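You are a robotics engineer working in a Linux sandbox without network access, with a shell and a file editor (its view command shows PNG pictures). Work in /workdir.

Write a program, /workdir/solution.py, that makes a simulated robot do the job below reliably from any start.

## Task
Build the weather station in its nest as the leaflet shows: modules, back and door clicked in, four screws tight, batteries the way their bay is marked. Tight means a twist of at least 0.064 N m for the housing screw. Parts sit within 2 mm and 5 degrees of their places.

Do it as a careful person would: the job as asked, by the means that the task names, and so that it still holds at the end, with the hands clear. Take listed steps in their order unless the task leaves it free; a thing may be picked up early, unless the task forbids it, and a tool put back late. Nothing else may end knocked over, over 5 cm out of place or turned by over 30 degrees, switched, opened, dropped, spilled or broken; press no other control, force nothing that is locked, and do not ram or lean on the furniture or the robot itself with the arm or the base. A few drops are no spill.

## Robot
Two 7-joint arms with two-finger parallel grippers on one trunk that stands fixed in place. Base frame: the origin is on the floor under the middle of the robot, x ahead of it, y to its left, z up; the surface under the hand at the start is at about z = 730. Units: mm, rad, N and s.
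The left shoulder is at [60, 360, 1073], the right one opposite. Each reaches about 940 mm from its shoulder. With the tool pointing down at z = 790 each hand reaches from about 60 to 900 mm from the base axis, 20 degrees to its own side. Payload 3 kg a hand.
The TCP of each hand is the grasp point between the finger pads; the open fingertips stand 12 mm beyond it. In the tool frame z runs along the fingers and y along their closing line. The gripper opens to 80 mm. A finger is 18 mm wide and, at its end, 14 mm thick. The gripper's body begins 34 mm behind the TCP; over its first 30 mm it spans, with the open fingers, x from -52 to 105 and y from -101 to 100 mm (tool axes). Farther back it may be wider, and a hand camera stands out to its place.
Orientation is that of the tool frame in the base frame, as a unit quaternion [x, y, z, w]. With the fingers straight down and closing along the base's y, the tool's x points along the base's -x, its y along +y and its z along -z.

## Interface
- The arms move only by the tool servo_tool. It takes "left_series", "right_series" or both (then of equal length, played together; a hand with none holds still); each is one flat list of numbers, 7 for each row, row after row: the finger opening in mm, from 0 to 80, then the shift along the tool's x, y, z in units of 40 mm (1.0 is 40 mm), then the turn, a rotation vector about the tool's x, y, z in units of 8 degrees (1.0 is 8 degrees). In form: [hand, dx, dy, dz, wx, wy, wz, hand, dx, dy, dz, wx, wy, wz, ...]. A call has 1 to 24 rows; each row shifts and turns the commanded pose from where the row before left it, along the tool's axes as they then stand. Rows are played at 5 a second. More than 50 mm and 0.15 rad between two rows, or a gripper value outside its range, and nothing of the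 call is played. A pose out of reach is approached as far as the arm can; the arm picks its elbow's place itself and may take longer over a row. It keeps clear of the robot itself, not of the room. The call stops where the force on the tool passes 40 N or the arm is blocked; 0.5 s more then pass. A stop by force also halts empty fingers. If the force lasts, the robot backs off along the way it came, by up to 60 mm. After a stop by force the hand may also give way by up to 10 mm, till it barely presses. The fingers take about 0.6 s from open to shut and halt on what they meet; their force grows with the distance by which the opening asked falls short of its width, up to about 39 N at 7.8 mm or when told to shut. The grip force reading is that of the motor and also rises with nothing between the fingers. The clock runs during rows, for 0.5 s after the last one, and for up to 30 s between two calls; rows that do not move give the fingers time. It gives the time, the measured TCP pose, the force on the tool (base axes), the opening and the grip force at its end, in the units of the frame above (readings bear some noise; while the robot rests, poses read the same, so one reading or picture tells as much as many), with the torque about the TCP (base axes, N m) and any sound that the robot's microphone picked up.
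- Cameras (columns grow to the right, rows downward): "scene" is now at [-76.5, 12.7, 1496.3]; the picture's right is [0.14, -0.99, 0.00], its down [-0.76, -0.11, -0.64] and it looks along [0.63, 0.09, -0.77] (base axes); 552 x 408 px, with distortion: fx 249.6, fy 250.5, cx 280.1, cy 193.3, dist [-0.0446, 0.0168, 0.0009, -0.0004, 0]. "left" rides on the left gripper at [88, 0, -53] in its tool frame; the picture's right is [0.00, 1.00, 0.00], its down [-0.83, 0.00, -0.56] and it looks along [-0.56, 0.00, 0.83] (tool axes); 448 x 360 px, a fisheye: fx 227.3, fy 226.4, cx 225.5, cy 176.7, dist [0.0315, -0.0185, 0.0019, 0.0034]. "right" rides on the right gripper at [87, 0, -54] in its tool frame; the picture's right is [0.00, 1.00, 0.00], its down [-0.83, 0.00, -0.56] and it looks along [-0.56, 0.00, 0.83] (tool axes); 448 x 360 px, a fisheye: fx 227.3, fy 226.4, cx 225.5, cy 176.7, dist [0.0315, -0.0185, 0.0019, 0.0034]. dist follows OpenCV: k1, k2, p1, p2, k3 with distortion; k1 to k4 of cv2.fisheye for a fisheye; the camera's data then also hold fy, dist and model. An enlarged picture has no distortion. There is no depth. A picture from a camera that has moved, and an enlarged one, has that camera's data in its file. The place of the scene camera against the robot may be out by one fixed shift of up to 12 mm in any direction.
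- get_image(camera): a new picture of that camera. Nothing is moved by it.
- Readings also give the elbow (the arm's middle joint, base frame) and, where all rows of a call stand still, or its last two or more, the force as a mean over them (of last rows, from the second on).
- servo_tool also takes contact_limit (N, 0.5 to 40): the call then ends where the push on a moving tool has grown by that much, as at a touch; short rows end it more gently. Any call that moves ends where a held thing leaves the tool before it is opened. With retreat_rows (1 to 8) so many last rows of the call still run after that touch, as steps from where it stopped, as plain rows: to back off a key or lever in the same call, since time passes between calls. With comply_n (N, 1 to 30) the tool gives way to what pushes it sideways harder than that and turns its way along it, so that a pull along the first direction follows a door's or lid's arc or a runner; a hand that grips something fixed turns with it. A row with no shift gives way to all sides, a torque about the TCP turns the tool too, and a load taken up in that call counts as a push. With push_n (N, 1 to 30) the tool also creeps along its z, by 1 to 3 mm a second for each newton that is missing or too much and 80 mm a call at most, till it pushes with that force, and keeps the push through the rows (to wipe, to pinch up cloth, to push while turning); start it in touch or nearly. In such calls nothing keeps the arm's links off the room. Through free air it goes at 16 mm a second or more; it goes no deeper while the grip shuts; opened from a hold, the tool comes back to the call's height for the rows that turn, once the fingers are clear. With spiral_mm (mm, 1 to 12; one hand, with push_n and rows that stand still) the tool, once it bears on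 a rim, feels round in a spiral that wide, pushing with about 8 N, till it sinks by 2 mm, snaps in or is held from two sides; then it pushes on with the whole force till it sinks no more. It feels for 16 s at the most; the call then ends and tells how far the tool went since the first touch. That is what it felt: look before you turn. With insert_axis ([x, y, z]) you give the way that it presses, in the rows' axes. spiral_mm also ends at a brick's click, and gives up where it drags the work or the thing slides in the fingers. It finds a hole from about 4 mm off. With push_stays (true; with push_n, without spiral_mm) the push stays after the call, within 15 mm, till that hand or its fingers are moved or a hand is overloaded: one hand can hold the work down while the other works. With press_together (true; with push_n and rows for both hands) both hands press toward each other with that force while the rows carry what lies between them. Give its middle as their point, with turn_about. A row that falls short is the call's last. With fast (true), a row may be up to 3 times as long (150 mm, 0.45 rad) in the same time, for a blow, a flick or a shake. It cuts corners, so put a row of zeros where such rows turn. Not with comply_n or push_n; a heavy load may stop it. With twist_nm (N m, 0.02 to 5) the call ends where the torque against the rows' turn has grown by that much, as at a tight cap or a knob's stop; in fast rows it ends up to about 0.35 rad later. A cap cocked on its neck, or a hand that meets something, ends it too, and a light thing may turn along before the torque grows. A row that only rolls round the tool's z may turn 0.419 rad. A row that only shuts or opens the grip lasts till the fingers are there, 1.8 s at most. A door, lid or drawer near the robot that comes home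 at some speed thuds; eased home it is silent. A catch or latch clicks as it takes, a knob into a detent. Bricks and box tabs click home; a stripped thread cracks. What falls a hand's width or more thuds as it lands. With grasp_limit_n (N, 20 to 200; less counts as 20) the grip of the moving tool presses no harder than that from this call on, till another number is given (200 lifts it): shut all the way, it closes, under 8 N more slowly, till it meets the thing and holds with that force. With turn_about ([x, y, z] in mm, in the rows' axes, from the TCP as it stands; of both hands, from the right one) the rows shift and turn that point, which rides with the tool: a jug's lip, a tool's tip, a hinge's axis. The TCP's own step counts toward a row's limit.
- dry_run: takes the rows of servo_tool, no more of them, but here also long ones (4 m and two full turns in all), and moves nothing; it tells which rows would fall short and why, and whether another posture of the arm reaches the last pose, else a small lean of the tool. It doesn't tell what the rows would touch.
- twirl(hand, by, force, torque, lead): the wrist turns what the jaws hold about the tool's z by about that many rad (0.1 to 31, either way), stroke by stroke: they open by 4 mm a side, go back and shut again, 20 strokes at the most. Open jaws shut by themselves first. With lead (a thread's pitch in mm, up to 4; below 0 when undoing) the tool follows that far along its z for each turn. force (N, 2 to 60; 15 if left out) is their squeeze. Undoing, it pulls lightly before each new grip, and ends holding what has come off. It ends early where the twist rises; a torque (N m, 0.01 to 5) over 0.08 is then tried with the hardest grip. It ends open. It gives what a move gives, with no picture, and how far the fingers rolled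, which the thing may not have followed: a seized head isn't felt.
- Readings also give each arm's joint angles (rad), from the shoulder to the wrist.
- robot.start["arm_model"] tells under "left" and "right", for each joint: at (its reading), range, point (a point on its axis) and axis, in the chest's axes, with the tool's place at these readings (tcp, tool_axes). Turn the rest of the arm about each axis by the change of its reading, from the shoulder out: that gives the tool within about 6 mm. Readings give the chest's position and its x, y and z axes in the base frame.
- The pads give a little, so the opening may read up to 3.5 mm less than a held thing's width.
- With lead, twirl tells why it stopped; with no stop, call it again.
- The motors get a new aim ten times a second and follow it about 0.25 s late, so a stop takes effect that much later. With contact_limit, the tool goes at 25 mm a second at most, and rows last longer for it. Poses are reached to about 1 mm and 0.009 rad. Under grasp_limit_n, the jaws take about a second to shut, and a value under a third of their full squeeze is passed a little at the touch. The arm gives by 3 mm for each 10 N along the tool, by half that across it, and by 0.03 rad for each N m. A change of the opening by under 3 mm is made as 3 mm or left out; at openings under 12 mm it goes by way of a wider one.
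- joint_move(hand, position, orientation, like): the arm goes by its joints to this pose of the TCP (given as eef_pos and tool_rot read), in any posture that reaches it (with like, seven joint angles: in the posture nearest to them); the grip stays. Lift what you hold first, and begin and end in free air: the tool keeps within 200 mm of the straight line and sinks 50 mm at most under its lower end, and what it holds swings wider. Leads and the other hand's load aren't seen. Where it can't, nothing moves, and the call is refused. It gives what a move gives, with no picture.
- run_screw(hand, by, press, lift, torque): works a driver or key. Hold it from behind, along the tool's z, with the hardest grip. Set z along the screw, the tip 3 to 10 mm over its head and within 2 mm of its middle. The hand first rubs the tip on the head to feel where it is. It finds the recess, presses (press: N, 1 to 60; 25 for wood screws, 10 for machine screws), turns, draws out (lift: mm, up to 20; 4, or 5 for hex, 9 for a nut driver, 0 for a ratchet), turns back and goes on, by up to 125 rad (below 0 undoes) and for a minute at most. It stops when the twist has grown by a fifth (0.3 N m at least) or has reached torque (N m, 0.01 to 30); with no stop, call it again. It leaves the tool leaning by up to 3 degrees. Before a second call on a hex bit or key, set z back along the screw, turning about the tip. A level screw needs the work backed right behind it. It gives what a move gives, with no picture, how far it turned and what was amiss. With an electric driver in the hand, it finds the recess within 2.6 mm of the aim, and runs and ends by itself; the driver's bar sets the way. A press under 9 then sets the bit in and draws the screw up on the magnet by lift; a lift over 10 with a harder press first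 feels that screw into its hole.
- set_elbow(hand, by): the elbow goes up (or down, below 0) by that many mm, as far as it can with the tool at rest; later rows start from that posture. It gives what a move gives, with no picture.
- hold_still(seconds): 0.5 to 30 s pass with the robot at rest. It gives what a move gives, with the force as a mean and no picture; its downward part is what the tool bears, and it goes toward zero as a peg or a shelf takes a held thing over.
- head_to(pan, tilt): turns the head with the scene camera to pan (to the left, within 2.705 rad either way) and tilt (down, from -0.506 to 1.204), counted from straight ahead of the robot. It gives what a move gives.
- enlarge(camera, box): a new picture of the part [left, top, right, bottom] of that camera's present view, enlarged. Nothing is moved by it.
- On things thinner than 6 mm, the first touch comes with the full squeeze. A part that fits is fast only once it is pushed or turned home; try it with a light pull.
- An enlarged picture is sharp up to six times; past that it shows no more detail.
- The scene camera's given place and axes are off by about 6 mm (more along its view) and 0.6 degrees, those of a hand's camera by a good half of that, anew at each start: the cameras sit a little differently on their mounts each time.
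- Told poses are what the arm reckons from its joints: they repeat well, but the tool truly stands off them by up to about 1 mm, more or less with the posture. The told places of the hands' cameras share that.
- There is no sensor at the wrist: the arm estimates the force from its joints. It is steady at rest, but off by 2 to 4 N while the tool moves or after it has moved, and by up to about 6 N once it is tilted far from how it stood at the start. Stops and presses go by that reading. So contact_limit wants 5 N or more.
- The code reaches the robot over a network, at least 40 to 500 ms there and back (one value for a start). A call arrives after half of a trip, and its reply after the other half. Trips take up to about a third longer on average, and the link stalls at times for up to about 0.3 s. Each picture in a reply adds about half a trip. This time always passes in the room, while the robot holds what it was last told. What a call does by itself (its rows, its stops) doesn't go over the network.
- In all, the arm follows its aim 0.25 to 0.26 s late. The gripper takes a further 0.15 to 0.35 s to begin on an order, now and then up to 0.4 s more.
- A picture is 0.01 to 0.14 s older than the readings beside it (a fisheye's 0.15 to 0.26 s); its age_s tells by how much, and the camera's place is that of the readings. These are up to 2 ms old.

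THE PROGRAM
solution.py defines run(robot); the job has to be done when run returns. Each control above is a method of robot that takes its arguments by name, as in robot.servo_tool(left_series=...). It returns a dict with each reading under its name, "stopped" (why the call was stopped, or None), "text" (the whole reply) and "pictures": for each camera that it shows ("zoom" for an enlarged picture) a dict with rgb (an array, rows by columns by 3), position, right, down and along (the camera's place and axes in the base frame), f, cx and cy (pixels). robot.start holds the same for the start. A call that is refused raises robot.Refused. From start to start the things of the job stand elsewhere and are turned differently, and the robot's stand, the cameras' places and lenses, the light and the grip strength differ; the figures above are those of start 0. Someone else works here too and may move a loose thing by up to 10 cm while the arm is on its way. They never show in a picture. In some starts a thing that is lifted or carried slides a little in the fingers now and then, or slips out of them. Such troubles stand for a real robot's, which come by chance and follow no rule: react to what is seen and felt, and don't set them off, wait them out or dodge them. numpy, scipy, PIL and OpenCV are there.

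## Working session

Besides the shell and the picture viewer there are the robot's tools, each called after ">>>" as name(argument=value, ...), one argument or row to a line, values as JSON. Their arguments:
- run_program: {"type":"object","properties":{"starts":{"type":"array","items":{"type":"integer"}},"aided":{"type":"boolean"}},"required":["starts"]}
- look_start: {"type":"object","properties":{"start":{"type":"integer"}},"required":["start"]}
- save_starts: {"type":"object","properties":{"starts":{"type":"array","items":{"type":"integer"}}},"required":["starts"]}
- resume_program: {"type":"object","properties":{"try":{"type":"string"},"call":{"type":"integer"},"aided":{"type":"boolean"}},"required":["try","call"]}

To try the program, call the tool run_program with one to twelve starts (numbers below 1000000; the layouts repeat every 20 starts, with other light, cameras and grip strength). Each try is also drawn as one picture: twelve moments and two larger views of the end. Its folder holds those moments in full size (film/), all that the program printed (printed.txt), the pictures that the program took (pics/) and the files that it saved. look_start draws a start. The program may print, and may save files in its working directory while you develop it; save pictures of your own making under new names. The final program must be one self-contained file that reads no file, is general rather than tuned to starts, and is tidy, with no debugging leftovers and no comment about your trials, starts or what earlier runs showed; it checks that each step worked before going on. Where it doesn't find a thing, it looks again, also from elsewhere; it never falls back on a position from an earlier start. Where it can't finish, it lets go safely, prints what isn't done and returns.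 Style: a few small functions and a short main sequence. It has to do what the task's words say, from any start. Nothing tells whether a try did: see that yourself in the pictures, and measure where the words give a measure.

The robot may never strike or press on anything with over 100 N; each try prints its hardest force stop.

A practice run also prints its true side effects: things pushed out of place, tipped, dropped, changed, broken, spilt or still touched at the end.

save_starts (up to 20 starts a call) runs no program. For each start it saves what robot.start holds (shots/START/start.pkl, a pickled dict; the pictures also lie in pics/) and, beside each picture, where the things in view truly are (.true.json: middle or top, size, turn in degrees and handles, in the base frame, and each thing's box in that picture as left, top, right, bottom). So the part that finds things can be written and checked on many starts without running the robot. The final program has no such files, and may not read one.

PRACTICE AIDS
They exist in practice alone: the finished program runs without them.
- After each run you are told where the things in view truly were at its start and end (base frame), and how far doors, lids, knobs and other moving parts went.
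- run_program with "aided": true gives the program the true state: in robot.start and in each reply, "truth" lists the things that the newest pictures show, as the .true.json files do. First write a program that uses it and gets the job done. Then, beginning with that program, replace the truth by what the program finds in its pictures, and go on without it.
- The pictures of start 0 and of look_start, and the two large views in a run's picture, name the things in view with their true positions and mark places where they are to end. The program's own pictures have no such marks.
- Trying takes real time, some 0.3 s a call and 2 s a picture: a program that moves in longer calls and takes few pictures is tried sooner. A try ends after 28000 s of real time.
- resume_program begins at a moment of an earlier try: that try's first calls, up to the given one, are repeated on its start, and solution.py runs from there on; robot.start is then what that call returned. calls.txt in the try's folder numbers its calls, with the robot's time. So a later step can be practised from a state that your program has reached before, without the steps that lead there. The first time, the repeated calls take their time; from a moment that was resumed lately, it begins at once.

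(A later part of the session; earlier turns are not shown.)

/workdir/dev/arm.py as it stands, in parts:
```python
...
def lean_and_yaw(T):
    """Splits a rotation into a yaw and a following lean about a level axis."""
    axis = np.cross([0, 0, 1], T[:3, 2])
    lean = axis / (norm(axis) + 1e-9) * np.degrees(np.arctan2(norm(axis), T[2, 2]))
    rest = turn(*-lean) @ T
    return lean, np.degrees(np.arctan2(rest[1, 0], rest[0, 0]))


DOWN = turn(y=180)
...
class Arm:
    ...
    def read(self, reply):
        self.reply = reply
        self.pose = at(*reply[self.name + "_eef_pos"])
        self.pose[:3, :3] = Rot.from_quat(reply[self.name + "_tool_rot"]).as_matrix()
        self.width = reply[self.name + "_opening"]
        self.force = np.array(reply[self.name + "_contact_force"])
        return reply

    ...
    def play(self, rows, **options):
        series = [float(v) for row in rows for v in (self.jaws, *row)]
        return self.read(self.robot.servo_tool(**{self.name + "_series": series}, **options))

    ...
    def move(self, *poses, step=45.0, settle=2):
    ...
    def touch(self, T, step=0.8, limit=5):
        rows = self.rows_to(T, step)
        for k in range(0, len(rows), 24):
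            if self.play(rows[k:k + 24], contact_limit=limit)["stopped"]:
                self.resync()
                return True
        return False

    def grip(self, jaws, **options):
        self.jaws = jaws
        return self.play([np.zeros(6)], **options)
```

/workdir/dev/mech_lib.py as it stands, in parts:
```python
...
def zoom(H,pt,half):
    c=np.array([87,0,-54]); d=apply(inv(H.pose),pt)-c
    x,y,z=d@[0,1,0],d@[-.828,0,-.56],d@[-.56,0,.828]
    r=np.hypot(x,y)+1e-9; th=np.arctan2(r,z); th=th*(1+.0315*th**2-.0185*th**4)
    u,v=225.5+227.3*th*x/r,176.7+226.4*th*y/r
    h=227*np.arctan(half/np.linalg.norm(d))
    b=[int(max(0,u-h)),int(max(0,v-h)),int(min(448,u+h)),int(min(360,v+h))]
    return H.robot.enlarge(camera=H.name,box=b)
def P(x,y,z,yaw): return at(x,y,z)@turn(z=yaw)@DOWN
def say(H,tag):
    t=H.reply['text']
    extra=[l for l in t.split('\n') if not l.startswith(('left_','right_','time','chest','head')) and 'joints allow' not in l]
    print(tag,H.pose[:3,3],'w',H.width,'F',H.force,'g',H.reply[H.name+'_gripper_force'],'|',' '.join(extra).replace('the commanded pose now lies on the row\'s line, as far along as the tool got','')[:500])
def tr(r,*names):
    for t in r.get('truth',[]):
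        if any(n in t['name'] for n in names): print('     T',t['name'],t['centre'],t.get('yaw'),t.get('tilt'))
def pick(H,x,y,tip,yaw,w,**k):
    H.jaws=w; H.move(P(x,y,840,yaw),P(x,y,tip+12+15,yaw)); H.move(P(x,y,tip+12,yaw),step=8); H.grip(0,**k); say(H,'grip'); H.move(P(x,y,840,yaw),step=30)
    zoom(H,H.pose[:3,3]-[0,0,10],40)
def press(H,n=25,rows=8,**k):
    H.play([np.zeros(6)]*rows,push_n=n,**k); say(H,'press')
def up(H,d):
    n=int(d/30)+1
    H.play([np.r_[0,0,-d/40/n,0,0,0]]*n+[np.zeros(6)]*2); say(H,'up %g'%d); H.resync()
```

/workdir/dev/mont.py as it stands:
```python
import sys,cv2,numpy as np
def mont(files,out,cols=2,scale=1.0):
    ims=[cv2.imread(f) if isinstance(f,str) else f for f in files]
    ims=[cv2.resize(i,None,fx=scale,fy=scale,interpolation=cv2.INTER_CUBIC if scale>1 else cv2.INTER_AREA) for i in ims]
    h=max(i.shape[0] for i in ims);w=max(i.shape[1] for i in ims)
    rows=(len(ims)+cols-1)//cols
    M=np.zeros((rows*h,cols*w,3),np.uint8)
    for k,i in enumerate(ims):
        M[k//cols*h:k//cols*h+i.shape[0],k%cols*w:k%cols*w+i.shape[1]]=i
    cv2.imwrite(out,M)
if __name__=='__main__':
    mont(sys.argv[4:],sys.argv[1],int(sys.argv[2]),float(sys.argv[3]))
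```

>>> resume_program(
  try="011_start0",
  call=86,
  aided=true,
)

```text
start 0: the program ran to its end; ended at 245 s after 34 calls; force stops 0; side effects: none; picture: runs/016_start0/film.png
truly, at the start (base frame, mm): display glass middle [466.0, 350.0, 747.0], turned -90.0 degrees; backlight panel middle [550.0, 350.0, 747.0], turned -90.0 degrees; speaker middle [563.0, -278.0, 745.0], turned -109.0 degrees; main board middle [668.0, -195.0, 752.0], turned -90.0 degrees; key block middle [606.0, -220.0, 749.0], turned 24.0 degrees; radio module middle [673.0, -63.0, 745.0], turned -158.0 degrees; pressure module middle [626.0, -79.0, 744.0], turned 35.0 degrees; station back housing middle [668.0, 355.0, 750.0], turned -90.0 degrees; housing screw middle [461.0, -21.0, 741.0], turned 53.0 degrees; housing screw middle [472.0, 28.0, 741.0], turned 149.0 degrees; housing screw middle [484.0, -34.0, 741.0], turned 178.0 degrees; battery door middle [483.0, -160.0, 749.0], turned -90.0 degrees; black and copper battery middle [477.0, -90.0, 745.0], turned 123.0 degrees; black and copper battery middle [619.0, -320.0, 745.0], turned 78.0 degrees; screw rack middle [468.0, 150.0, 743.0], turned 0.0 degrees; glass rest middle [508.0, 350.0, 742.0], turned -90.0 degrees
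truly, at the end (base frame, mm): backlight panel middle [568.0, 89.0, 753.0], turned -90.0 degrees; speaker middle [568.0, -23.0, 756.0], turned -106.0 degrees; main board middle [568.0, 71.0, 763.0], turned -90.0 degrees; key block middle [568.0, 72.0, 770.0], turned 90.0 degrees; radio module middle [568.0, 43.0, 766.0], turned -90.0 degrees; pressure module middle [568.0, 15.0, 766.0], turned 88.0 degrees; station back housing middle [568.0, 75.0, 769.0], turned -90.0 degrees; housing screw middle [468.0, 201.0, 750.0], turned -90.0 degrees; housing screw middle [461.0, -20.0, 741.0], turned 108.0 degrees; housing screw middle [471.0, 28.0, 741.0], turned -156.0 degrees; housing screw middle [484.0, -35.0, 741.0], turned -127.0 degrees; battery door middle [483.0, -160.0, 749.0], turned -90.0 degrees; black and copper battery middle [477.0, -90.0, 745.0], turned 124.0 degrees; black and copper battery middle [619.0, -320.0, 745.0], turned 78.0 degrees; station front housing middle [568.0, 74.0, 761.0], turned -90.0 degrees; assembly nest middle [567.0, 74.0, 746.0], turned -90.0 degrees
grip [543.9 -91.8 754.5] w 13.2 F [-2.9  0.3  0. ] g 38.6 | 
touch [566.5  15.  778.6] w 13.2 F [-1.1  0.1  0.4] g 39.3 | stopped in row 11 (right hand): the force on the tool changed by as much as was asked; 
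     T pressure module [567.0, 14.0, 769.0] 90.0 0
press [567.7  15.5 777.8] w 13.2 F [-6.3 -5.1 19.5] g 39.2 | 
     T pressure module [569.0, 15.0, 768.0] 90.0 1
up 9 [567.3  15.5 778. ] w 13.2 F [-0.3 -0.4  4.2] g 39.2 | 
up 30 [566.5  15.3 806.3] w 23.1 F [-0.1  1.   0.2] g 0.1 | 
     T pressure module [568.0, 16.0, 766.0] 89.0 0
     T station front housing [567.0, 75.0, 761.0] -90.0 0
grip [667.8 365.2 759.9] w 70.8 F [-0.9  1.   1.5] g 39.7 | 
     T station back housing [668.0, 355.0, 840.0] -90.0 0
     T station back housing [567.0, 74.0, 796.0] -90.0 0
touch [567.9  84.4 779.2] w 70.8 F [-0.7  1.   0.3] g 38.4 | stopped in row 15 (left hand): the force on the tool changed by as much as was asked; 
     T station back housing [568.0, 74.0, 769.0] -90.0 0
press [568.3  84.  778.7] w 70.8 F [-5.1  4.7 19.3] g 38.8 | 
     T station back housing [568.0, 74.0, 769.0] -90.0 0
     T station front housing [568.0, 74.0, 761.0] -90.0 0
up 9 [568.1  83.9 779.3] w 70.8 F [-0.4  0.5  0.2] g 39.2 | 
up 100 [567.4  85.  879.2] w 80.1 F [-1.5  0.5 -1.3] g 0.1 | 
     T station back housing [568.0, 75.0, 769.0] -90.0 0
     T station front housing [568.0, 74.0, 761.0] -90.0 0
```

```bash
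cd /workdir && tail -n 35 runs/016_start0/calls.txt | tr '\n' ';'; python3 dev/mont.py dev/m.png 5 0.8 $(ls runs/016_start0/pics/*zoom.png | tail -n 10)
```

```text
86 185.1 s enlarge;87 188.0 s servo_tool;88 189.6 s servo_tool;89 191.0 s servo_tool;90 192.8 s servo_tool;91 193.2 s enlarge;92 196.1 s servo_tool;93 199.2 s servo_tool;94 199.4 s enlarge;95 202.0 s servo_tool;96 202.3 s enlarge;97 203.8 s servo_tool;98 205.5 s servo_tool;99 207.1 s servo_tool;100 208.7 s servo_tool;101 209.0 s enlarge;102 212.5 s servo_tool;103 215.9 s servo_tool;104 216.2 s enlarge;105 217.9 s servo_tool;106 219.9 s servo_tool;107 221.8 s servo_tool;108 223.7 s servo_tool;109 224.0 s enlarge;110 227.0 s servo_tool;111 227.3 s enlarge;112 233.0 s servo_tool;113 236.8 s servo_tool;114 237.1 s enlarge;115 239.6 s servo_tool;116 239.9 s enlarge;117 241.4 s servo_tool;118 242.8 s servo_tool;119 244.9 s servo_tool;120 245.2 s enlarge;
```

View /workdir/dev/m.png

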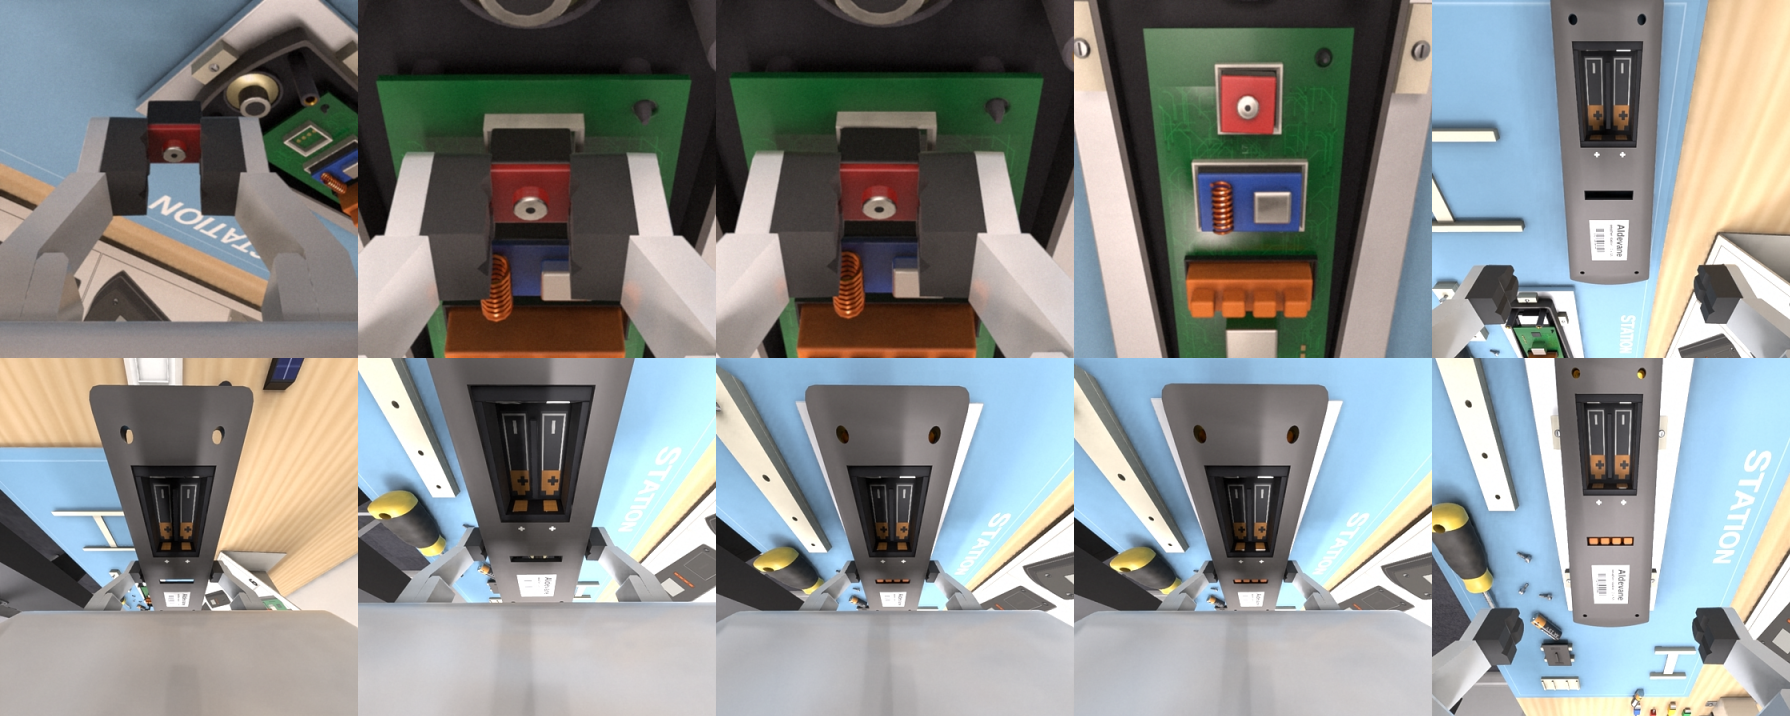

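```bash
cd /workdir && cat > dev/t.py <<'E'
def run(robot):
    L,R=Arm(robot,'left'),Arm(robot,'right')
    X,Y=567.5,74.5
    try:
        R.jaws=0; R.move(P(X-.5,16,790,90)); R.touch(P(X-.5,16,778,90)); say(R,'touch')
        for n in (8,14,20,26,30):
            press(R,n,5)
            if 'heard' in R.reply['text']: break
        up(R,60); tr(zoom(R,[X,Y-30,760],50),'pressure','front h')
        R.move(P(480,-350,950,0))
        L.jaws=80
        L.move(P(668,365,860,-90)); L.move(P(668,365,790,-90)); L.move(P(668,365,760,-90),step=8); L.grip(0); say(L,'grip'); L.move(P(668,365,850,-90))
        L.move(P(X,Y+10,850,-90),P(X,Y+10,795,-90)); L.touch(P(X,Y+10,775,-90)); say(L,'touch'); tr(zoom(L,[X,Y,780],130),'back h')
        for n in (8,14,20,26,30):
            press(L,n,5)
            if 'heard' in L.reply['text']: break
        tr(zoom(L,[X,Y,780],130),'back h','front h'); up(L,n/2.2); L.grip(80); up(L,100);  tr(zoom(L,[X,Y,780],130),'back h','front h')
    except Trouble as e: print(e)
E
cat dev/arm.py dev/mech_lib.py dev/t.py > solution.py
```

```text
(no output)
```

>>> resume_program(
  try="016_start0",
  call=101,
  aided=true,
)

```text
start 0: the program ran to its end; ended at 256 s after 24 calls; force stops 0; side effects: none; picture: runs/017_start0/film.png
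truly, at the start (base frame, mm): display glass middle [466.0, 350.0, 747.0], turned -90.0 degrees; backlight panel middle [550.0, 350.0, 747.0], turned -90.0 degrees; speaker middle [563.0, -278.0, 745.0], turned -109.0 degrees; main board middle [668.0, -195.0, 752.0], turned -90.0 degrees; key block middle [606.0, -220.0, 749.0], turned 24.0 degrees; radio module middle [673.0, -63.0, 745.0], turned -158.0 degrees; pressure module middle [626.0, -79.0, 744.0], turned 35.0 degrees; station back housing middle [668.0, 355.0, 750.0], turned -90.0 degrees; housing screw middle [461.0, -21.0, 741.0], turned 53.0 degrees; housing screw middle [472.0, 28.0, 741.0], turned 149.0 degrees; housing screw middle [484.0, -34.0, 741.0], turned 178.0 degrees; battery door middle [483.0, -160.0, 749.0], turned -90.0 degrees; black and copper battery middle [477.0, -90.0, 745.0], turned 123.0 degrees; black and copper battery middle [619.0, -320.0, 745.0], turned 78.0 degrees; screw rack middle [468.0, 150.0, 743.0], turned 0.0 degrees; glass rest middle [508.0, 350.0, 742.0], turned -90.0 degrees
truly, at the end (base frame, mm): backlight panel middle [567.0, 90.0, 753.0], turned -90.0 degrees; speaker middle [566.0, -23.0, 756.0], turned -107.0 degrees; main board middle [567.0, 72.0, 763.0], turned -90.0 degrees; key block middle [568.0, 73.0, 770.0], turned 90.0 degrees; radio module middle [567.0, 44.0, 766.0], turned -90.0 degrees; pressure module middle [567.0, 16.0, 765.0], turned 89.0 degrees; station back housing middle [567.0, 75.0, 768.0], turned -90.0 degrees; housing screw middle [468.0, 201.0, 750.0], turned -90.0 degrees; housing screw middle [461.0, -20.0, 741.0], turned 108.0 degrees; housing screw middle [471.0, 28.0, 741.0], turned -156.0 degrees; housing screw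 middle [484.0, -35.0, 741.0], turned -127.0 degrees; battery door middle [483.0, -160.0, 749.0], turned -90.0 degrees; black and copper battery middle [477.0, -90.0, 745.0], turned 124.0 degrees; black and copper battery middle [619.0, -320.0, 745.0], turned 78.0 degrees; station front housing middle [567.0, 75.0, 761.0], turned -90.0 degrees; assembly nest middle [567.0, 74.0, 746.0], turned -90.0 degrees
touch [566.2  15.7 783.9] w 0.0 F [-2.5  0.2  3.4] g 30.2 | stopped in row 11 (right hand): the force on the tool changed by as much as was asked; 
press [566.3  16.2 783.7] w 0.0 F [-1.9 -0.1  6.7] g 30.0 | 
press [566.8  16.5 782.5] w 0.0 F [-2.8 -0.4 12.7] g 29.8 | heard: snap
up 60 [566.3  15.8 837.2] w 0.0 F [ 0.2  0.  -0.1] g 30.5 | 
     T pressure module [568.0, 16.0, 765.0] 90.0 0
     T station front housing [568.0, 75.0, 761.0] -90.0 0
grip [668.1 364.4 759.6] w 71.1 F [-1.4  2.2  0.2] g 38.5 | 
touch [567.1  83.4 779.1] w 71.1 F [-1.4  0.2  2.9] g 38.9 | stopped in row 23 (left hand): the force on the tool changed by as much as was asked; 
     T station back housing [567.0, 74.0, 769.0] -90.0 0
press [567.3  83.3 778.9] w 71.1 F [-2.7 -0.5  8.4] g 39.1 | 
press [567.3  83.3 778.8] w 71.1 F [-2.2  0.6 12.7] g 38.9 | 
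press [567.8  83.3 778.7] w 71.1 F [-4.6  2.1 19.3] g 39.1 | 
press [567.9  83.3 777.9] w 71.1 F [-6.6  3.3 25.5] g 39.0 | heard: snap
     T station back housing [568.0, 74.0, 768.0] -90.0 0
     T station front housing [568.0, 74.0, 761.0] -90.0 0
up 11.8182 [566.9  83.9 777.9] w 71.1 F [ 0.5 -0.2 -0.2] g 38.9 | 
up 100 [566.4  84.1 878.5] w 80.1 F [-0.2  1.   1.3] g 0.2 | 
     T station back housing [567.0, 75.0, 768.0] -90.0 0
     T station front housing [567.0, 75.0, 761.0] -90.0 0
```

```bash
cd /workdir && tail -1 runs/017_start0/calls.txt; cat > dev/t.py <<'E'
def run(robot):
    L,R=Arm(robot,'left'),Arm(robot,'right')
    X,Y=567,75
    try:
        pick(L,468,201,754.3,-90,20); tr(zoom(L,L.pose[:3,3]-[0,0,15],20),'screw')
        x,y=X-18,Y+106
        L.move(P(x,y,840,-90),P(x,y,810,-90)); tr(zoom(L,[x,y,785],20),'screw'); L.touch(P(x,y,790,-90)); say(L,'touch'); tr(zoom(L,[x,y,785],20),'screw')
        for k in range(1):
            L.read(robot.twirl(hand='left',by=12,force=20,torque=.08,lead=.7)); say(L,'twirl'); tr(zoom(L,[x,y,785],20),'screw'); print(L.reply['text'])
    except Trouble as e: print(e)
E
cat dev/arm.py dev/mech_lib.py dev/t.py > solution.py
```

```text
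125 255.5 s enlarge
```

>>> resume_program(
  try="017_start0",
  call=125,
  aided=true,
)

```text
start 0: the program ran to its end; ended at 315 s after 12 calls; force stops 0; side effects: none; picture: runs/018_start0/film.png
truly, at the start (base frame, mm): display glass middle [466.0, 350.0, 747.0], turned -90.0 degrees; backlight panel middle [550.0, 350.0, 747.0], turned -90.0 degrees; speaker middle [563.0, -278.0, 745.0], turned -109.0 degrees; main board middle [668.0, -195.0, 752.0], turned -90.0 degrees; key block middle [606.0, -220.0, 749.0], turned 24.0 degrees; radio module middle [673.0, -63.0, 745.0], turned -158.0 degrees; pressure module middle [626.0, -79.0, 744.0], turned 35.0 degrees; station back housing middle [668.0, 355.0, 750.0], turned -90.0 degrees; housing screw middle [461.0, -21.0, 741.0], turned 53.0 degrees; housing screw middle [472.0, 28.0, 741.0], turned 149.0 degrees; housing screw middle [484.0, -34.0, 741.0], turned 178.0 degrees; battery door middle [483.0, -160.0, 749.0], turned -90.0 degrees; black and copper battery middle [477.0, -90.0, 745.0], turned 123.0 degrees; black and copper battery middle [619.0, -320.0, 745.0], turned 78.0 degrees; screw rack middle [468.0, 150.0, 743.0], turned 0.0 degrees; glass rest middle [508.0, 350.0, 742.0], turned -90.0 degrees
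truly, at the end (base frame, mm): backlight panel middle [567.0, 90.0, 753.0], turned -90.0 degrees; speaker middle [567.0, -23.0, 756.0], turned -107.0 degrees; main board middle [567.0, 72.0, 763.0], turned -90.0 degrees; key block middle [568.0, 73.0, 770.0], turned 90.0 degrees; radio module middle [567.0, 44.0, 766.0], turned -90.0 degrees; pressure module middle [567.0, 16.0, 765.0], turned 89.0 degrees; station back housing middle [567.0, 74.0, 768.0], turned -90.0 degrees; housing screw middle [548.0, 180.0, 779.0], turned -56.0 degrees; housing screw middle [461.0, -20.0, 741.0], turned 108.0 degrees; housing screw middle [471.0, 28.0, 741.0], turned -156.0 degrees; housing screw middle [484.0, -35.0, 741.0], turned -127.0 degrees; battery door middle [483.0, -160.0, 749.0], turned -90.0 degrees; black and copper battery middle [477.0, -90.0, 745.0], turned 124.0 degrees; black and copper battery middle [619.0, -320.0, 745.0], turned 78.0 degrees; screw rack middle [468.0, 150.0, 743.0], turned 0.0 degrees; assembly nest middle [567.0, 74.0, 746.0], turned -90.0 degrees
grip [468.2 201.4 766.3] w 6.2 F [-0.9  1.3  1.9] g 39.4 | 
     T housing screw [468.0, 201.0, 824.0] -90.0 1
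     T housing screw [461.0, -20.0, 741.0] 108.0 80
     T housing screw [471.0, 28.0, 741.0] -156.0 80
     T housing screw [484.0, -35.0, 741.0] -127.0 80
     T screw rack [468.0, 150.0, 743.0] 0.0 0
     T housing screw [549.0, 181.0, 794.0] -90.0 1
     T housing screw [461.0, -20.0, 741.0] 108.0 80
     T housing screw [471.0, 28.0, 741.0] -156.0 80
     T housing screw [484.0, -35.0, 741.0] -127.0 80
     T screw rack [468.0, 150.0, 743.0] 0.0 0
touch [549.2 181.1 797. ] w 6.2 F [-2.   0.9  1.2] g 39.3 | stopped in row 20 (left hand): the force on the tool changed by as much as was asked; 
     T housing screw [549.0, 181.0, 780.0] -90.0 0
     T housing screw [461.0, -20.0, 741.0] 108.0 80
     T housing screw [471.0, 28.0, 741.0] -156.0 80
     T housing screw [484.0, -35.0, 741.0] -127.0 80
     T screw rack [468.0, 150.0, 743.0] 0.0 0
twirl [548.4 179.9 795.7] w 13.4 F [-2.7 -0.3  0.1] g 0.0 | fingers rolled: 12.008 strokes: 5
     T housing screw [548.0, 180.0, 779.0] -56.0 0
     T housing screw [461.0, -20.0, 741.0] 108.0 80
     T housing screw [471.0, 28.0, 741.0] -156.0 80
     T housing screw [484.0, -35.0, 741.0] -127.0 80
     T screw rack [468.0, 150.0, 743.0] 0.0 0
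time: 314.7
left_eef_pos: [548.4, 179.9, 795.7]
left_tool_rot: [0.872, -0.489, 0.002, -0.007]
left_contact_force: [-2.7, -0.3, 0.1]
left_mean force: [-2.56, -0.38, 0.07]
left_wrist_torque: [-0.23, -0.35, 0.08]
left_opening: 13.4
left_gripper_force: 0.0
left_joint angles: [-0.428, 0.593, 0.712, 2.258, -0.805, 0.55, -3.248]
left_elbow: [290.1, 406.1, 1300.2]
right_eef_pos: [480.3, -349.5, 950.5]
right_tool_rot: [0.0, 1.0, 0.0, 0.002]
right_contact_force: [-1.3, 0.9, -0.6]
right_mean force: [-1.24, 0.95, -0.55]
right_wrist_torque: [-0.01, -0.29, 0.19]
right_opening: 0.0
right_gripper_force: 30.0
right_joint angles: [-0.065, -0.188, 0.091, 2.634, 0.028, 0.693, 0.005]
right_elbow: [82.0, -354.0, 1399.0]
chest position: [-0.2, 0.1, 1073.2]
chest axes: [[1.0, 0.0, 0.0], [0.0, 1.0, 0.0], [0.0, 0.0, 1.0]]
head pan, tilt: [0.145, 0.874]
fingers rolled: 12.008
strokes: 5
```

```bash
cd /workdir && tail -3 runs/018_start0/calls.txt; cat > dev/t.py <<'E'
def trs(r):
    for t in r['truth']:
        if t['name']=='housing screw' and t['centre'][2]>760: print('    T',t)
def run(robot):
    L,R=Arm(robot,'left'),Arm(robot,'right')
    X,Y=567,75
    x,y=X-18,Y+106
    for k in range(3):
        L.read(robot.twirl(hand='left',by=31 if k==0 else 3,force=20,torque=.08,lead=.7)); say(L,'twirl'); print(L.reply['left_wrist_torque'],L.reply['time']); trs(zoom(L,[x,y,785],20))
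E
cat dev/arm.py dev/mech_lib.py dev/t.py > solution.py
```

```text
135 271.1 s enlarge
136 314.7 s twirl
137 315.0 s enlarge
```

>>> resume_program(
  try="018_start0",
  call=137,
  aided=true,
)

```text
start 0: the program ran to its end; ended at 426 s after 6 calls; force stops 0; side effects: none; picture: runs/019_start0/film.png
truly, at the start (base frame, mm): display glass middle [466.0, 350.0, 747.0], turned -90.0 degrees; backlight panel middle [550.0, 350.0, 747.0], turned -90.0 degrees; speaker middle [563.0, -278.0, 745.0], turned -109.0 degrees; main board middle [668.0, -195.0, 752.0], turned -90.0 degrees; key block middle [606.0, -220.0, 749.0], turned 24.0 degrees; radio module middle [673.0, -63.0, 745.0], turned -158.0 degrees; pressure module middle [626.0, -79.0, 744.0], turned 35.0 degrees; station back housing middle [668.0, 355.0, 750.0], turned -90.0 degrees; housing screw middle [461.0, -21.0, 741.0], turned 53.0 degrees; housing screw middle [472.0, 28.0, 741.0], turned 149.0 degrees; housing screw middle [484.0, -34.0, 741.0], turned 178.0 degrees; battery door middle [483.0, -160.0, 749.0], turned -90.0 degrees; black and copper battery middle [477.0, -90.0, 745.0], turned 123.0 degrees; black and copper battery middle [619.0, -320.0, 745.0], turned 78.0 degrees; screw rack middle [468.0, 150.0, 743.0], turned 0.0 degrees; glass rest middle [508.0, 350.0, 742.0], turned -90.0 degrees
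truly, at the end (base frame, mm): key block middle [567.0, 73.0, 770.0], turned 91.0 degrees; station back housing middle [567.0, 74.0, 768.0], turned -89.0 degrees; housing screw middle [547.0, 180.0, 777.0], turned 127.0 degrees; housing screw middle [461.0, -20.0, 741.0], turned 108.0 degrees; housing screw middle [471.0, 28.0, 741.0], turned -156.0 degrees; housing screw middle [484.0, -35.0, 741.0], turned -127.0 degrees; battery door middle [483.0, -160.0, 749.0], turned -90.0 degrees; black and copper battery middle [477.0, -90.0, 745.0], turned 124.0 degrees; black and copper battery middle [619.0, -320.0, 745.0], turned 78.0 degrees; screw rack middle [468.0, 150.0, 743.0], turned 0.0 degrees; assembly nest middle [567.0, 74.0, 746.0], turned -90.0 degrees; station front housing middle [567.0, 74.0, 761.0], turned -89.0 degrees; light blue kit board middle [548.0, 75.0, 734.0], turned -90.0 degrees; glass rest middle [508.0, 350.0, 742.0], turned -90.0 degrees; cross screwdriver middle [418.0, -10.0, 753.0], turned -90.0 degrees; battery cradle middle [473.0, -265.0, 742.0], turned -90.0 degrees
twirl [547.5 178.8 795.7] w 13.2 F [ 1.3 -0.1 -0.1] g 0.1 | fingers rolled: 15.882 strokes: 6
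[-0.12, 0.06, 0.0] 378.7
    T {'name': 'housing screw', 'centre': [547.0, 180.0, 777.0], 'size': [7.0, 7.0, 16.0], 'yaw': 113.0, 'tilt': 0, 'foot_top_z': [769.0, 785.0]}
twirl [547.1 179.3 796. ] w 13.2 F [-2.2 -0.9  0. ] g 0.1 | fingers rolled: 3.002 strokes: 3
[-0.1, -0.35, 0.12] 401.5
    T {'name': 'housing screw', 'centre': [547.0, 180.0, 777.0], 'size': [7.0, 7.0, 16.0], 'yaw': -60.0, 'tilt': 0, 'foot_top_z': [769.0, 785.0]}
twirl [547.4 179.3 795.8] w 13.2 F [0.9 0.7 0.9] g 0.1 | fingers rolled: 3.002 strokes: 3
[-0.09, 0.14, 0.17] 425.4
    T {'name': 'housing screw', 'centre': [547.0, 180.0, 777.0], 'size': [7.0, 7.0, 16.0], 'yaw': 127.0, 'tilt': 0, 'foot_top_z': [769.0, 785.0]}
```

```bash
cd /workdir && tail -1 runs/019_start0/calls.txt; cat > dev/t.py <<'E'
def trs(r):
    for t in r['truth']:
        if t['name']=='housing screw' and t['centre'][2]>760: print('    T',t['centre'],t['yaw'],t['tilt'])
def run(robot):
    L,R=Arm(robot,'left'),Arm(robot,'right')
    X,Y=567,75
    x,y=X-18,Y+106
    L.jaws=13
    L.play([np.r_[0,0,2.5/40,0,0,0],np.zeros(6),np.zeros(6)]); say(L,'down')
    for k in range(2):
        L.read(robot.twirl(hand='left',by=12,force=20,torque=.08,lead=.7)); say(L,'twirl'); print(L.reply['left_wrist_torque'],L.reply['time']); trs(zoom(L,[x,y,785],20))
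E
cat dev/arm.py dev/mech_lib.py dev/t.py > solution.py
```

```text
143 425.7 s enlarge
```

>>> resume_program(
  try="019_start0",
  call=143,
  aided=true,
)

```text
start 0: the program ran to its end; ended at 551 s after 5 calls; force stops 0; side effects: none; picture: runs/020_start0/film.png
truly, at the start (base frame, mm): display glass middle [466.0, 350.0, 747.0], turned -90.0 degrees; backlight panel middle [550.0, 350.0, 747.0], turned -90.0 degrees; speaker middle [563.0, -278.0, 745.0], turned -109.0 degrees; main board middle [668.0, -195.0, 752.0], turned -90.0 degrees; key block middle [606.0, -220.0, 749.0], turned 24.0 degrees; radio module middle [673.0, -63.0, 745.0], turned -158.0 degrees; pressure module middle [626.0, -79.0, 744.0], turned 35.0 degrees; station back housing middle [668.0, 355.0, 750.0], turned -90.0 degrees; housing screw middle [461.0, -21.0, 741.0], turned 53.0 degrees; housing screw middle [472.0, 28.0, 741.0], turned 149.0 degrees; housing screw middle [484.0, -34.0, 741.0], turned 178.0 degrees; battery door middle [483.0, -160.0, 749.0], turned -90.0 degrees; black and copper battery middle [477.0, -90.0, 745.0], turned 123.0 degrees; black and copper battery middle [619.0, -320.0, 745.0], turned 78.0 degrees; screw rack middle [468.0, 150.0, 743.0], turned 0.0 degrees; glass rest middle [508.0, 350.0, 742.0], turned -90.0 degrees
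truly, at the end (base frame, mm): main board middle [566.0, 71.0, 763.0], turned -89.0 degrees; key block middle [567.0, 73.0, 770.0], turned 91.0 degrees; station back housing middle [566.0, 74.0, 768.0], turned -90.0 degrees; housing screw middle [547.0, 180.0, 776.0], turned -79.0 degrees; housing screw middle [461.0, -20.0, 741.0], turned 108.0 degrees; housing screw middle [471.0, 28.0, 741.0], turned -156.0 degrees; housing screw middle [484.0, -35.0, 741.0], turned -127.0 degrees; battery door middle [483.0, -160.0, 749.0], turned -90.0 degrees; black and copper battery middle [477.0, -90.0, 745.0], turned 124.0 degrees; black and copper battery middle [619.0, -320.0, 745.0], turned 78.0 degrees; screw rack middle [468.0, 150.0, 743.0], turned 0.0 degrees; assembly nest middle [566.0, 74.0, 746.0], turned -89.0 degrees; station front housing middle [566.0, 74.0, 761.0], turned -90.0 degrees; light blue kit board middle [548.0, 75.0, 734.0], turned -90.0 degrees; glass rest middle [508.0, 350.0, 742.0], turned -90.0 degrees; cross screwdriver middle [418.0, -10.0, 753.0], turned -90.0 degrees
down [547.3 179.4 793.2] w 13.2 F [0.6 0.6 1.7] g 0.0 | 
twirl [547.7 179.  794.3] w 13.2 F [-0.8 -0.7 -0.2] g 0.0 | fingers rolled: 12.008 strokes: 7
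[0.05, -0.13, 0.17] 493.9
    T [548.0, 179.0, 776.0] -79.0 0
twirl [547.4 179.4 795.3] w 13.2 F [-0.7 -0.5  0.9] g 0.1 | fingers rolled: 12.008 strokes: 5
[-0.06, -0.31, 0.08] 550.7
    T [547.0, 180.0, 776.0] -79.0 0
```

```bash
cd /workdir; tail -1 runs/020_start0/calls.txt; cat > dev/t.py <<'E'
def trs(r):
    for t in r['truth']:
        if t['name']=='housing screw' and t['centre'][2]>760: print('    T',t['centre'],t['yaw'],t['tilt'])
def run(robot):
    L,R=Arm(robot,'left'),Arm(robot,'right')
    X,Y=567,75
    x,y=X-18,Y+106
    L.jaws=13
    def tq(tag):
        print(tag,'yaw %.1f'%lean_and_yaw(L.pose@DOWN)[1],L.pose[:3,3],L.reply['left_wrist_torque'],L.force,L.width,L.reply['stopped'],[l for l in L.reply['text'].split('\n') if 'heard' in l])
    L.play([np.r_[0,0,2.5/40,0,0,0],np.zeros(6),np.zeros(6)]); tq('down'); print([l for l in L.reply['text'].split('\n') if 'allow' in l])
    for k in range(3):
        L.play([np.r_[0,0,0,0,0,1]]*2+[np.zeros(6)]*2); tq('free')
    L.play([np.r_[0,0,0,0,0,-1]]*8+[np.r_[0,0,0,0,0,1]]*2+[np.zeros(6)]*2); tq('back')
    L.grip(0); L.play([np.zeros(6)]*3); tq('shut'); trs(zoom(L,[x,y,785],20))
    for k in range(10):
        L.play([np.r_[0,0,0,0,0,.5]]*2+[np.zeros(6)]*2); tq('turn'); trs(zoom(L,[x,y,785],20))
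    L.grip(13); L.play([np.zeros(6)]*3); tq('open')
E
cat dev/arm.py dev/mech_lib.py dev/t.py > solution.py
```

```text
148 551.0 s enlarge
```

>>> resume_program(
  try="020_start0",
  call=148,
  aided=true,
)

```text
start 0: the program ran to its end; ended at 587 s after 30 calls; force stops 0; side effects: none; picture: runs/021_start0/film.png
truly, at the start (base frame, mm): display glass middle [466.0, 350.0, 747.0], turned -90.0 degrees; backlight panel middle [550.0, 350.0, 747.0], turned -90.0 degrees; speaker middle [563.0, -278.0, 745.0], turned -109.0 degrees; main board middle [668.0, -195.0, 752.0], turned -90.0 degrees; key block middle [606.0, -220.0, 749.0], turned 24.0 degrees; radio module middle [673.0, -63.0, 745.0], turned -158.0 degrees; pressure module middle [626.0, -79.0, 744.0], turned 35.0 degrees; station back housing middle [668.0, 355.0, 750.0], turned -90.0 degrees; housing screw middle [461.0, -21.0, 741.0], turned 53.0 degrees; housing screw middle [472.0, 28.0, 741.0], turned 149.0 degrees; housing screw middle [484.0, -34.0, 741.0], turned 178.0 degrees; battery door middle [483.0, -160.0, 749.0], turned -90.0 degrees; black and copper battery middle [477.0, -90.0, 745.0], turned 123.0 degrees; black and copper battery middle [619.0, -320.0, 745.0], turned 78.0 degrees; screw rack middle [468.0, 150.0, 743.0], turned 0.0 degrees; glass rest middle [508.0, 350.0, 742.0], turned -90.0 degrees
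truly, at the end (base frame, mm): main board middle [567.0, 71.0, 763.0], turned -90.0 degrees; key block middle [567.0, 73.0, 770.0], turned 91.0 degrees; station back housing middle [566.0, 74.0, 768.0], turned -90.0 degrees; housing screw middle [548.0, 180.0, 776.0], turned -79.0 degrees; housing screw middle [461.0, -20.0, 741.0], turned 108.0 degrees; housing screw middle [471.0, 28.0, 741.0], turned -156.0 degrees; housing screw middle [484.0, -35.0, 741.0], turned -127.0 degrees; battery door middle [483.0, -160.0, 749.0], turned -90.0 degrees; black and copper battery middle [477.0, -90.0, 745.0], turned 124.0 degrees; black and copper battery middle [619.0, -320.0, 745.0], turned 78.0 degrees; screw rack middle [468.0, 150.0, 743.0], turned 0.0 degrees; assembly nest middle [566.0, 74.0, 746.0], turned -89.0 degrees; station front housing middle [566.0, 74.0, 761.0], turned -90.0 degrees; light blue kit board middle [548.0, 75.0, 734.0], turned -90.0 degrees; glass rest middle [508.0, 350.0, 742.0], turned -90.0 degrees; cross screwdriver middle [418.0, -10.0, 753.0], turned -90.0 degrees
down yaw -170.2 [547.5 179.7 792.9] [-0.12, -0.21, 0.0] [-0.2  0.1  2.8] 13.2 None []
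["left joints allow a turn about the tool's z of: [1.745, -5.411]"]
free yaw 173.9 [547.5 179.4 793. ] [-0.04, -0.3, 0.06] [-1.   0.2  1.9] 13.2 None []
free yaw 157.9 [547.1 179.8 793. ] [0.08, -0.07, 0.07] [-0.9 -1.   1.4] 13.2 None []
free yaw 141.8 [547.5 179.1 793.1] [0.2, -0.24, 0.19] [-1.1 -1.6 -1.6] 13.2 None []
back yaw -170.2 [547.9 179.8 793. ] [-0.15, -0.22, 0.08] [-0.5  1.3  1.1] 13.2 None []
shut yaw -170.2 [547.8 179.6 793. ] [-0.15, -0.21, 0.05] [-0.6  1.2  0.9] 5.9 None []
    T [547.0, 180.0, 776.0] -79.0 0
turn yaw -178.3 [547.8 179.5 793. ] [-0.01, -0.16, 0.3] [-0.7  0.  -0.1] 5.9 None []
    T [547.0, 180.0, 776.0] -79.0 0
turn yaw 174.0 [547.9 179.4 793.1] [-0.2, -0.26, 0.16] [-1.1  0.6  0. ] 5.9 None []
    T [547.0, 180.0, 776.0] -79.0 0
turn yaw 165.7 [547.8 179.6 793.1] [-0.22, -0.17, 0.09] [-1.5  0.9 -0.8] 5.9 None []
    T [547.0, 180.0, 776.0] -79.0 0
turn yaw 158.0 [548.  179.6 793.1] [-0.06, -0.25, 0.11] [-1.3  0.3 -1.4] 5.9 None []
    T [547.0, 180.0, 776.0] -79.0 0
turn yaw 149.9 [547.4 179.5 793.1] [-0.04, -0.02, 0.15] [-1.5 -0.2 -1.4] 5.9 None []
    T [547.0, 180.0, 776.0] -79.0 0
turn yaw 141.9 [547.4 179.5 793.1] [-0.21, -0.29, 0.3] [-0.2  1.2 -1.6] 5.9 None []
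    T [547.0, 180.0, 776.0] -79.0 0
turn yaw 134.1 [547.4 179.7 793.1] [-0.21, -0.23, 0.13] [-0.7  1.1 -0.9] 5.9 None []
    T [547.0, 180.0, 776.0] -79.0 0
turn yaw 126.0 [547.4 179.5 793.1] [-0.23, -0.29, 0.18] [-0.9  0.7 -0.2] 5.9 None []
    T [547.0, 180.0, 776.0] -79.0 0
turn yaw 118.2 [547.6 179.5 793. ] [-0.21, -0.2, 0.16] [-0.5  0.5 -0.2] 5.9 None []
    T [547.0, 180.0, 776.0] -79.0 0
turn yaw 110.0 [547.9 179.5 793. ] [-0.13, -0.24, 0.19] [-1.1 -0.5  0.1] 5.9 None []
    T [548.0, 180.0, 776.0] -79.0 0
open yaw 110.0 [547.9 179.5 793. ] [-0.11, -0.23, 0.15] [-1.1 -0.5 -0.1] 13.0 None []
```

```bash
cd /workdir && cat > dev/t.py <<'E'
def trs(r):
    for t in r['truth']:
        if t['name']=='housing screw' and t['centre'][2]>760: print('    T',t['centre'],t['yaw'],t['tilt'])
def run(robot):
    L,R=Arm(robot,'left'),Arm(robot,'right')
    X,Y=567,75
    x,y=X-18,Y+106
    L.jaws=13
    for t in (.02,.04,.06,.07,.08,.1,.15):
        L.play([np.r_[0,0,(L.pose[2,3]-792.6)/40,0,0,0],np.zeros(6),np.zeros(6)]); z=L.pose[2,3]
        L.read(robot.twirl(hand='left',by=1.5,force=60,torque=t,lead=.7)); say(L,'twirl %g from z %.1f'%(t,z)); trs(zoom(L,[x,y,785],20))
E
cat dev/arm.py dev/mech_lib.py dev/t.py > solution.py
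```

```text
(no output)
```

>>> resume_program(
  try="020_start0",
  call=148,
  aided=true,
)

```text
start 0: the program ran to its end; ended at 671 s after 21 calls; force stops 0; side effects: none; picture: runs/022_start0/film.png
truly, at the start (base frame, mm): display glass middle [466.0, 350.0, 747.0], turned -90.0 degrees; backlight panel middle [550.0, 350.0, 747.0], turned -90.0 degrees; speaker middle [563.0, -278.0, 745.0], turned -109.0 degrees; main board middle [668.0, -195.0, 752.0], turned -90.0 degrees; key block middle [606.0, -220.0, 749.0], turned 24.0 degrees; radio module middle [673.0, -63.0, 745.0], turned -158.0 degrees; pressure module middle [626.0, -79.0, 744.0], turned 35.0 degrees; station back housing middle [668.0, 355.0, 750.0], turned -90.0 degrees; housing screw middle [461.0, -21.0, 741.0], turned 53.0 degrees; housing screw middle [472.0, 28.0, 741.0], turned 149.0 degrees; housing screw middle [484.0, -34.0, 741.0], turned 178.0 degrees; battery door middle [483.0, -160.0, 749.0], turned -90.0 degrees; black and copper battery middle [477.0, -90.0, 745.0], turned 123.0 degrees; black and copper battery middle [619.0, -320.0, 745.0], turned 78.0 degrees; screw rack middle [468.0, 150.0, 743.0], turned 0.0 degrees; glass rest middle [508.0, 350.0, 742.0], turned -90.0 degrees
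truly, at the end (base frame, mm): key block middle [567.0, 71.0, 770.0], turned 90.0 degrees; station back housing middle [566.0, 73.0, 768.0], turned -90.0 degrees; housing screw middle [547.0, 179.0, 776.0], turned -80.0 degrees; housing screw middle [461.0, -20.0, 741.0], turned 108.0 degrees; housing screw middle [471.0, 28.0, 741.0], turned -156.0 degrees; housing screw middle [484.0, -35.0, 741.0], turned -127.0 degrees; battery door middle [483.0, -160.0, 749.0], turned -90.0 degrees; black and copper battery middle [477.0, -90.0, 745.0], turned 124.0 degrees; black and copper battery middle [619.0, -320.0, 745.0], turned 78.0 degrees; screw rack middle [468.0, 150.0, 743.0], turned 0.0 degrees; assembly nest middle [567.0, 74.0, 746.0], turned -90.0 degrees; station front housing middle [566.0, 73.0, 761.0], turned -90.0 degrees; light blue kit board middle [548.0, 75.0, 734.0], turned -90.0 degrees; glass rest middle [508.0, 350.0, 742.0], turned -90.0 degrees; cross screwdriver middle [418.0, -10.0, 753.0], turned -90.0 degrees; battery cradle middle [473.0, -265.0, 742.0], turned -90.0 degrees
twirl 0.02 from z 792.9 [547.3 179.5 793.1] w 13.0 F [-1.  -0.5  0.6] g 0.0 | fingers rolled: 0.0 strokes: 2 stopped: the twist at the wrist rose to the torque asked for
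    T [547.0, 180.0, 776.0] -79.0 0
twirl 0.04 from z 793.1 [547.4 179.5 793.1] w 13.0 F [-1.8  0.5  1.6] g 0.1 | fingers rolled: 0.0 strokes: 2 stopped: the twist at the wrist rose to the torque asked for
    T [547.0, 180.0, 776.0] -79.0 0
twirl 0.06 from z 793.1 [547.3 179.  793.2] w 13.0 F [-0.8  1.1  1.5] g 0.1 | fingers rolled: 0.035 strokes: 2 stopped: the twist at the wrist rose to the torque asked for
    T [547.0, 179.0, 776.0] -78.0 0
twirl 0.07 from z 793.0 [547.1 178.4 793.1] w 13.0 F [-0.4  1.3  0.7] g 0.1 | fingers rolled: 0.035 strokes: 2 stopped: the twist at the wrist rose to the torque asked for
    T [547.0, 179.0, 776.0] -79.0 0
twirl 0.08 from z 793.1 [547.  178.8 794. ] w 12.8 F [-1.3  0.5 -2.4] g 0.1 | fingers rolled: 0.559 strokes: 2 stopped: the twist at the wrist rose to the torque asked for
    T [547.0, 179.0, 776.0] -79.0 0
twirl 0.1 from z 793.0 [547.1 178.6 794.1] w 12.5 F [-1.6  2.  -0.9] g 0.1 | fingers rolled: 1.501 strokes: 3
    T [548.0, 179.0, 776.0] -79.0 0
twirl 0.15 from z 792.8 [547.6 178.1 793.9] w 12.5 F [-0.1  0.5 -1.2] g 0.0 | fingers rolled: 1.501 strokes: 2
    T [547.0, 179.0, 776.0] -80.0 0
```

```bash
cd /workdir && tail -1 runs/022_start0/calls.txt; cat > dev/t.py <<'E'
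def trs(r):
    return [(t['centre'],t['yaw']) for t in r['truth'] if t['name']=='housing screw' and t['centre'][2]>760]
def run(robot):
    L,R=Arm(robot,'left'),Arm(robot,'right')
    X,Y=567,75
    x,y=X-18,Y+106
    L.jaws=13
    def tw(by,t,f=60):
        L.play([np.r_[0,0,(L.pose[2,3]-792.6)/40,0,0,0],np.zeros(6),np.zeros(6)])
        L.read(robot.twirl(hand='left',by=by,force=f,torque=t,lead=.7*np.sign(by))); txt=L.reply['text']
        print(by,t,txt[txt.index('fingers rolled'):].replace('\n',' '),trs(zoom(L,[x,y,785],20)))
    for t in (.02,.03,.04,.05,.06,.07,.08): tw(-.3,t)
    for t in (.01,.02,.03,.04,.05,.06,.07,.08): tw(3,t)
E
cat dev/arm.py dev/mech_lib.py dev/t.py > solution.py
```

```text
169 671.2 s enlarge
```

>>> resume_program(
  try="022_start0",
  call=169,
  aided=true,
)

```text
start 0: the program ran to its end; ended at 894 s after 45 calls; force stops 0; side effects: wx back is still touched; picture: runs/023_start0/film.png
truly, at the start (base frame, mm): display glass middle [466.0, 350.0, 747.0], turned -90.0 degrees; backlight panel middle [550.0, 350.0, 747.0], turned -90.0 degrees; speaker middle [563.0, -278.0, 745.0], turned -109.0 degrees; main board middle [668.0, -195.0, 752.0], turned -90.0 degrees; key block middle [606.0, -220.0, 749.0], turned 24.0 degrees; radio module middle [673.0, -63.0, 745.0], turned -158.0 degrees; pressure module middle [626.0, -79.0, 744.0], turned 35.0 degrees; station back housing middle [668.0, 355.0, 750.0], turned -90.0 degrees; housing screw middle [461.0, -21.0, 741.0], turned 53.0 degrees; housing screw middle [472.0, 28.0, 741.0], turned 149.0 degrees; housing screw middle [484.0, -34.0, 741.0], turned 178.0 degrees; battery door middle [483.0, -160.0, 749.0], turned -90.0 degrees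; black and copper battery middle [477.0, -90.0, 745.0], turned 123.0 degrees; black and copper battery middle [619.0, -320.0, 745.0], turned 78.0 degrees; screw rack middle [468.0, 150.0, 743.0], turned 0.0 degrees; glass rest middle [508.0, 350.0, 742.0], turned -90.0 degrees
truly, at the end (base frame, mm): key block middle [567.0, 71.0, 770.0], turned 90.0 degrees; station back housing middle [567.0, 73.0, 768.0], turned -90.0 degrees; housing screw middle [549.0, 179.0, 776.0], turned -80.0 degrees; housing screw middle [461.0, -20.0, 741.0], turned 108.0 degrees; housing screw middle [471.0, 28.0, 741.0], turned -156.0 degrees; housing screw middle [484.0, -35.0, 741.0], turned -127.0 degrees; battery door middle [483.0, -160.0, 749.0], turned -90.0 degrees; black and copper battery middle [477.0, -90.0, 745.0], turned 124.0 degrees; black and copper battery middle [619.0, -320.0, 745.0], turned 78.0 degrees; screw rack middle [468.0, 150.0, 743.0], turned 0.0 degrees; assembly nest middle [567.0, 73.0, 746.0], turned -90.0 degrees; light blue kit board middle [548.0, 75.0, 734.0], turned -90.0 degrees; station front housing middle [567.0, 73.0, 761.0], turned -90.0 degrees; glass rest middle [508.0, 350.0, 742.0], turned -90.0 degrees; cross screwdriver middle [418.0, -10.0, 753.0], turned -90.0 degrees; battery cradle middle [473.0, -265.0, 742.0], turned -90.0 degrees
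-0.3 0.02 fingers rolled: 0.0 strokes: 2 stopped: the twist at the wrist rose to the torque asked for [([547.0, 180.0, 776.0], -79.0)]
-0.3 0.03 fingers rolled: 0.0 strokes: 2 stopped: the twist at the wrist rose to the torque asked for [([547.0, 180.0, 776.0], -79.0)]
-0.3 0.04 fingers rolled: -0.017 strokes: 2 stopped: the twist at the wrist rose to the torque asked for [([547.0, 180.0, 776.0], -79.0)]
-0.3 0.05 fingers rolled: -0.017 strokes: 2 stopped: the twist at the wrist rose to the torque asked for [([547.0, 180.0, 776.0], -79.0)]
-0.3 0.06 fingers rolled: -0.035 strokes: 2 stopped: the twist at the wrist rose to the torque asked for [([547.0, 179.0, 776.0], -79.0)]
-0.3 0.07 fingers rolled: -0.297 strokes: 1 [([547.0, 179.0, 776.0], -79.0)]
-0.3 0.08 fingers rolled: -0.297 strokes: 1 [([547.0, 179.0, 776.0], -79.0)]
3 0.01 fingers rolled: 0.0 strokes: 2 stopped: the twist at the wrist rose to the torque asked for [([547.0, 179.0, 776.0], -79.0)]
3 0.02 fingers rolled: 0.0 strokes: 2 stopped: the twist at the wrist rose to the torque asked for [([547.0, 179.0, 776.0], -79.0)]
3 0.03 fingers rolled: 0.017 strokes: 2 stopped: the twist at the wrist rose to the torque asked for [([547.0, 179.0, 776.0], -79.0)]
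3 0.04 fingers rolled: 0.035 strokes: 2 stopped: the twist at the wrist rose to the torque asked for [([547.0, 179.0, 776.0], -79.0)]
3 0.05 fingers rolled: 0.035 strokes: 2 stopped: the twist at the wrist rose to the torque asked for [([547.0, 179.0, 776.0], -79.0)]
3 0.06 fingers rolled: 0.035 strokes: 2 stopped: the twist at the wrist rose to the torque asked for [([547.0, 179.0, 776.0], -79.0)]
3 0.07 fingers rolled: 0.209 strokes: 2 stopped: the twist at the wrist rose to the torque asked for [([547.0, 179.0, 776.0], -79.0)]
3 0.08 fingers rolled: 1.1 strokes: 4 stopped: the twist at the wrist rose to the torque asked for [([549.0, 179.0, 776.0], -80.0)]
```

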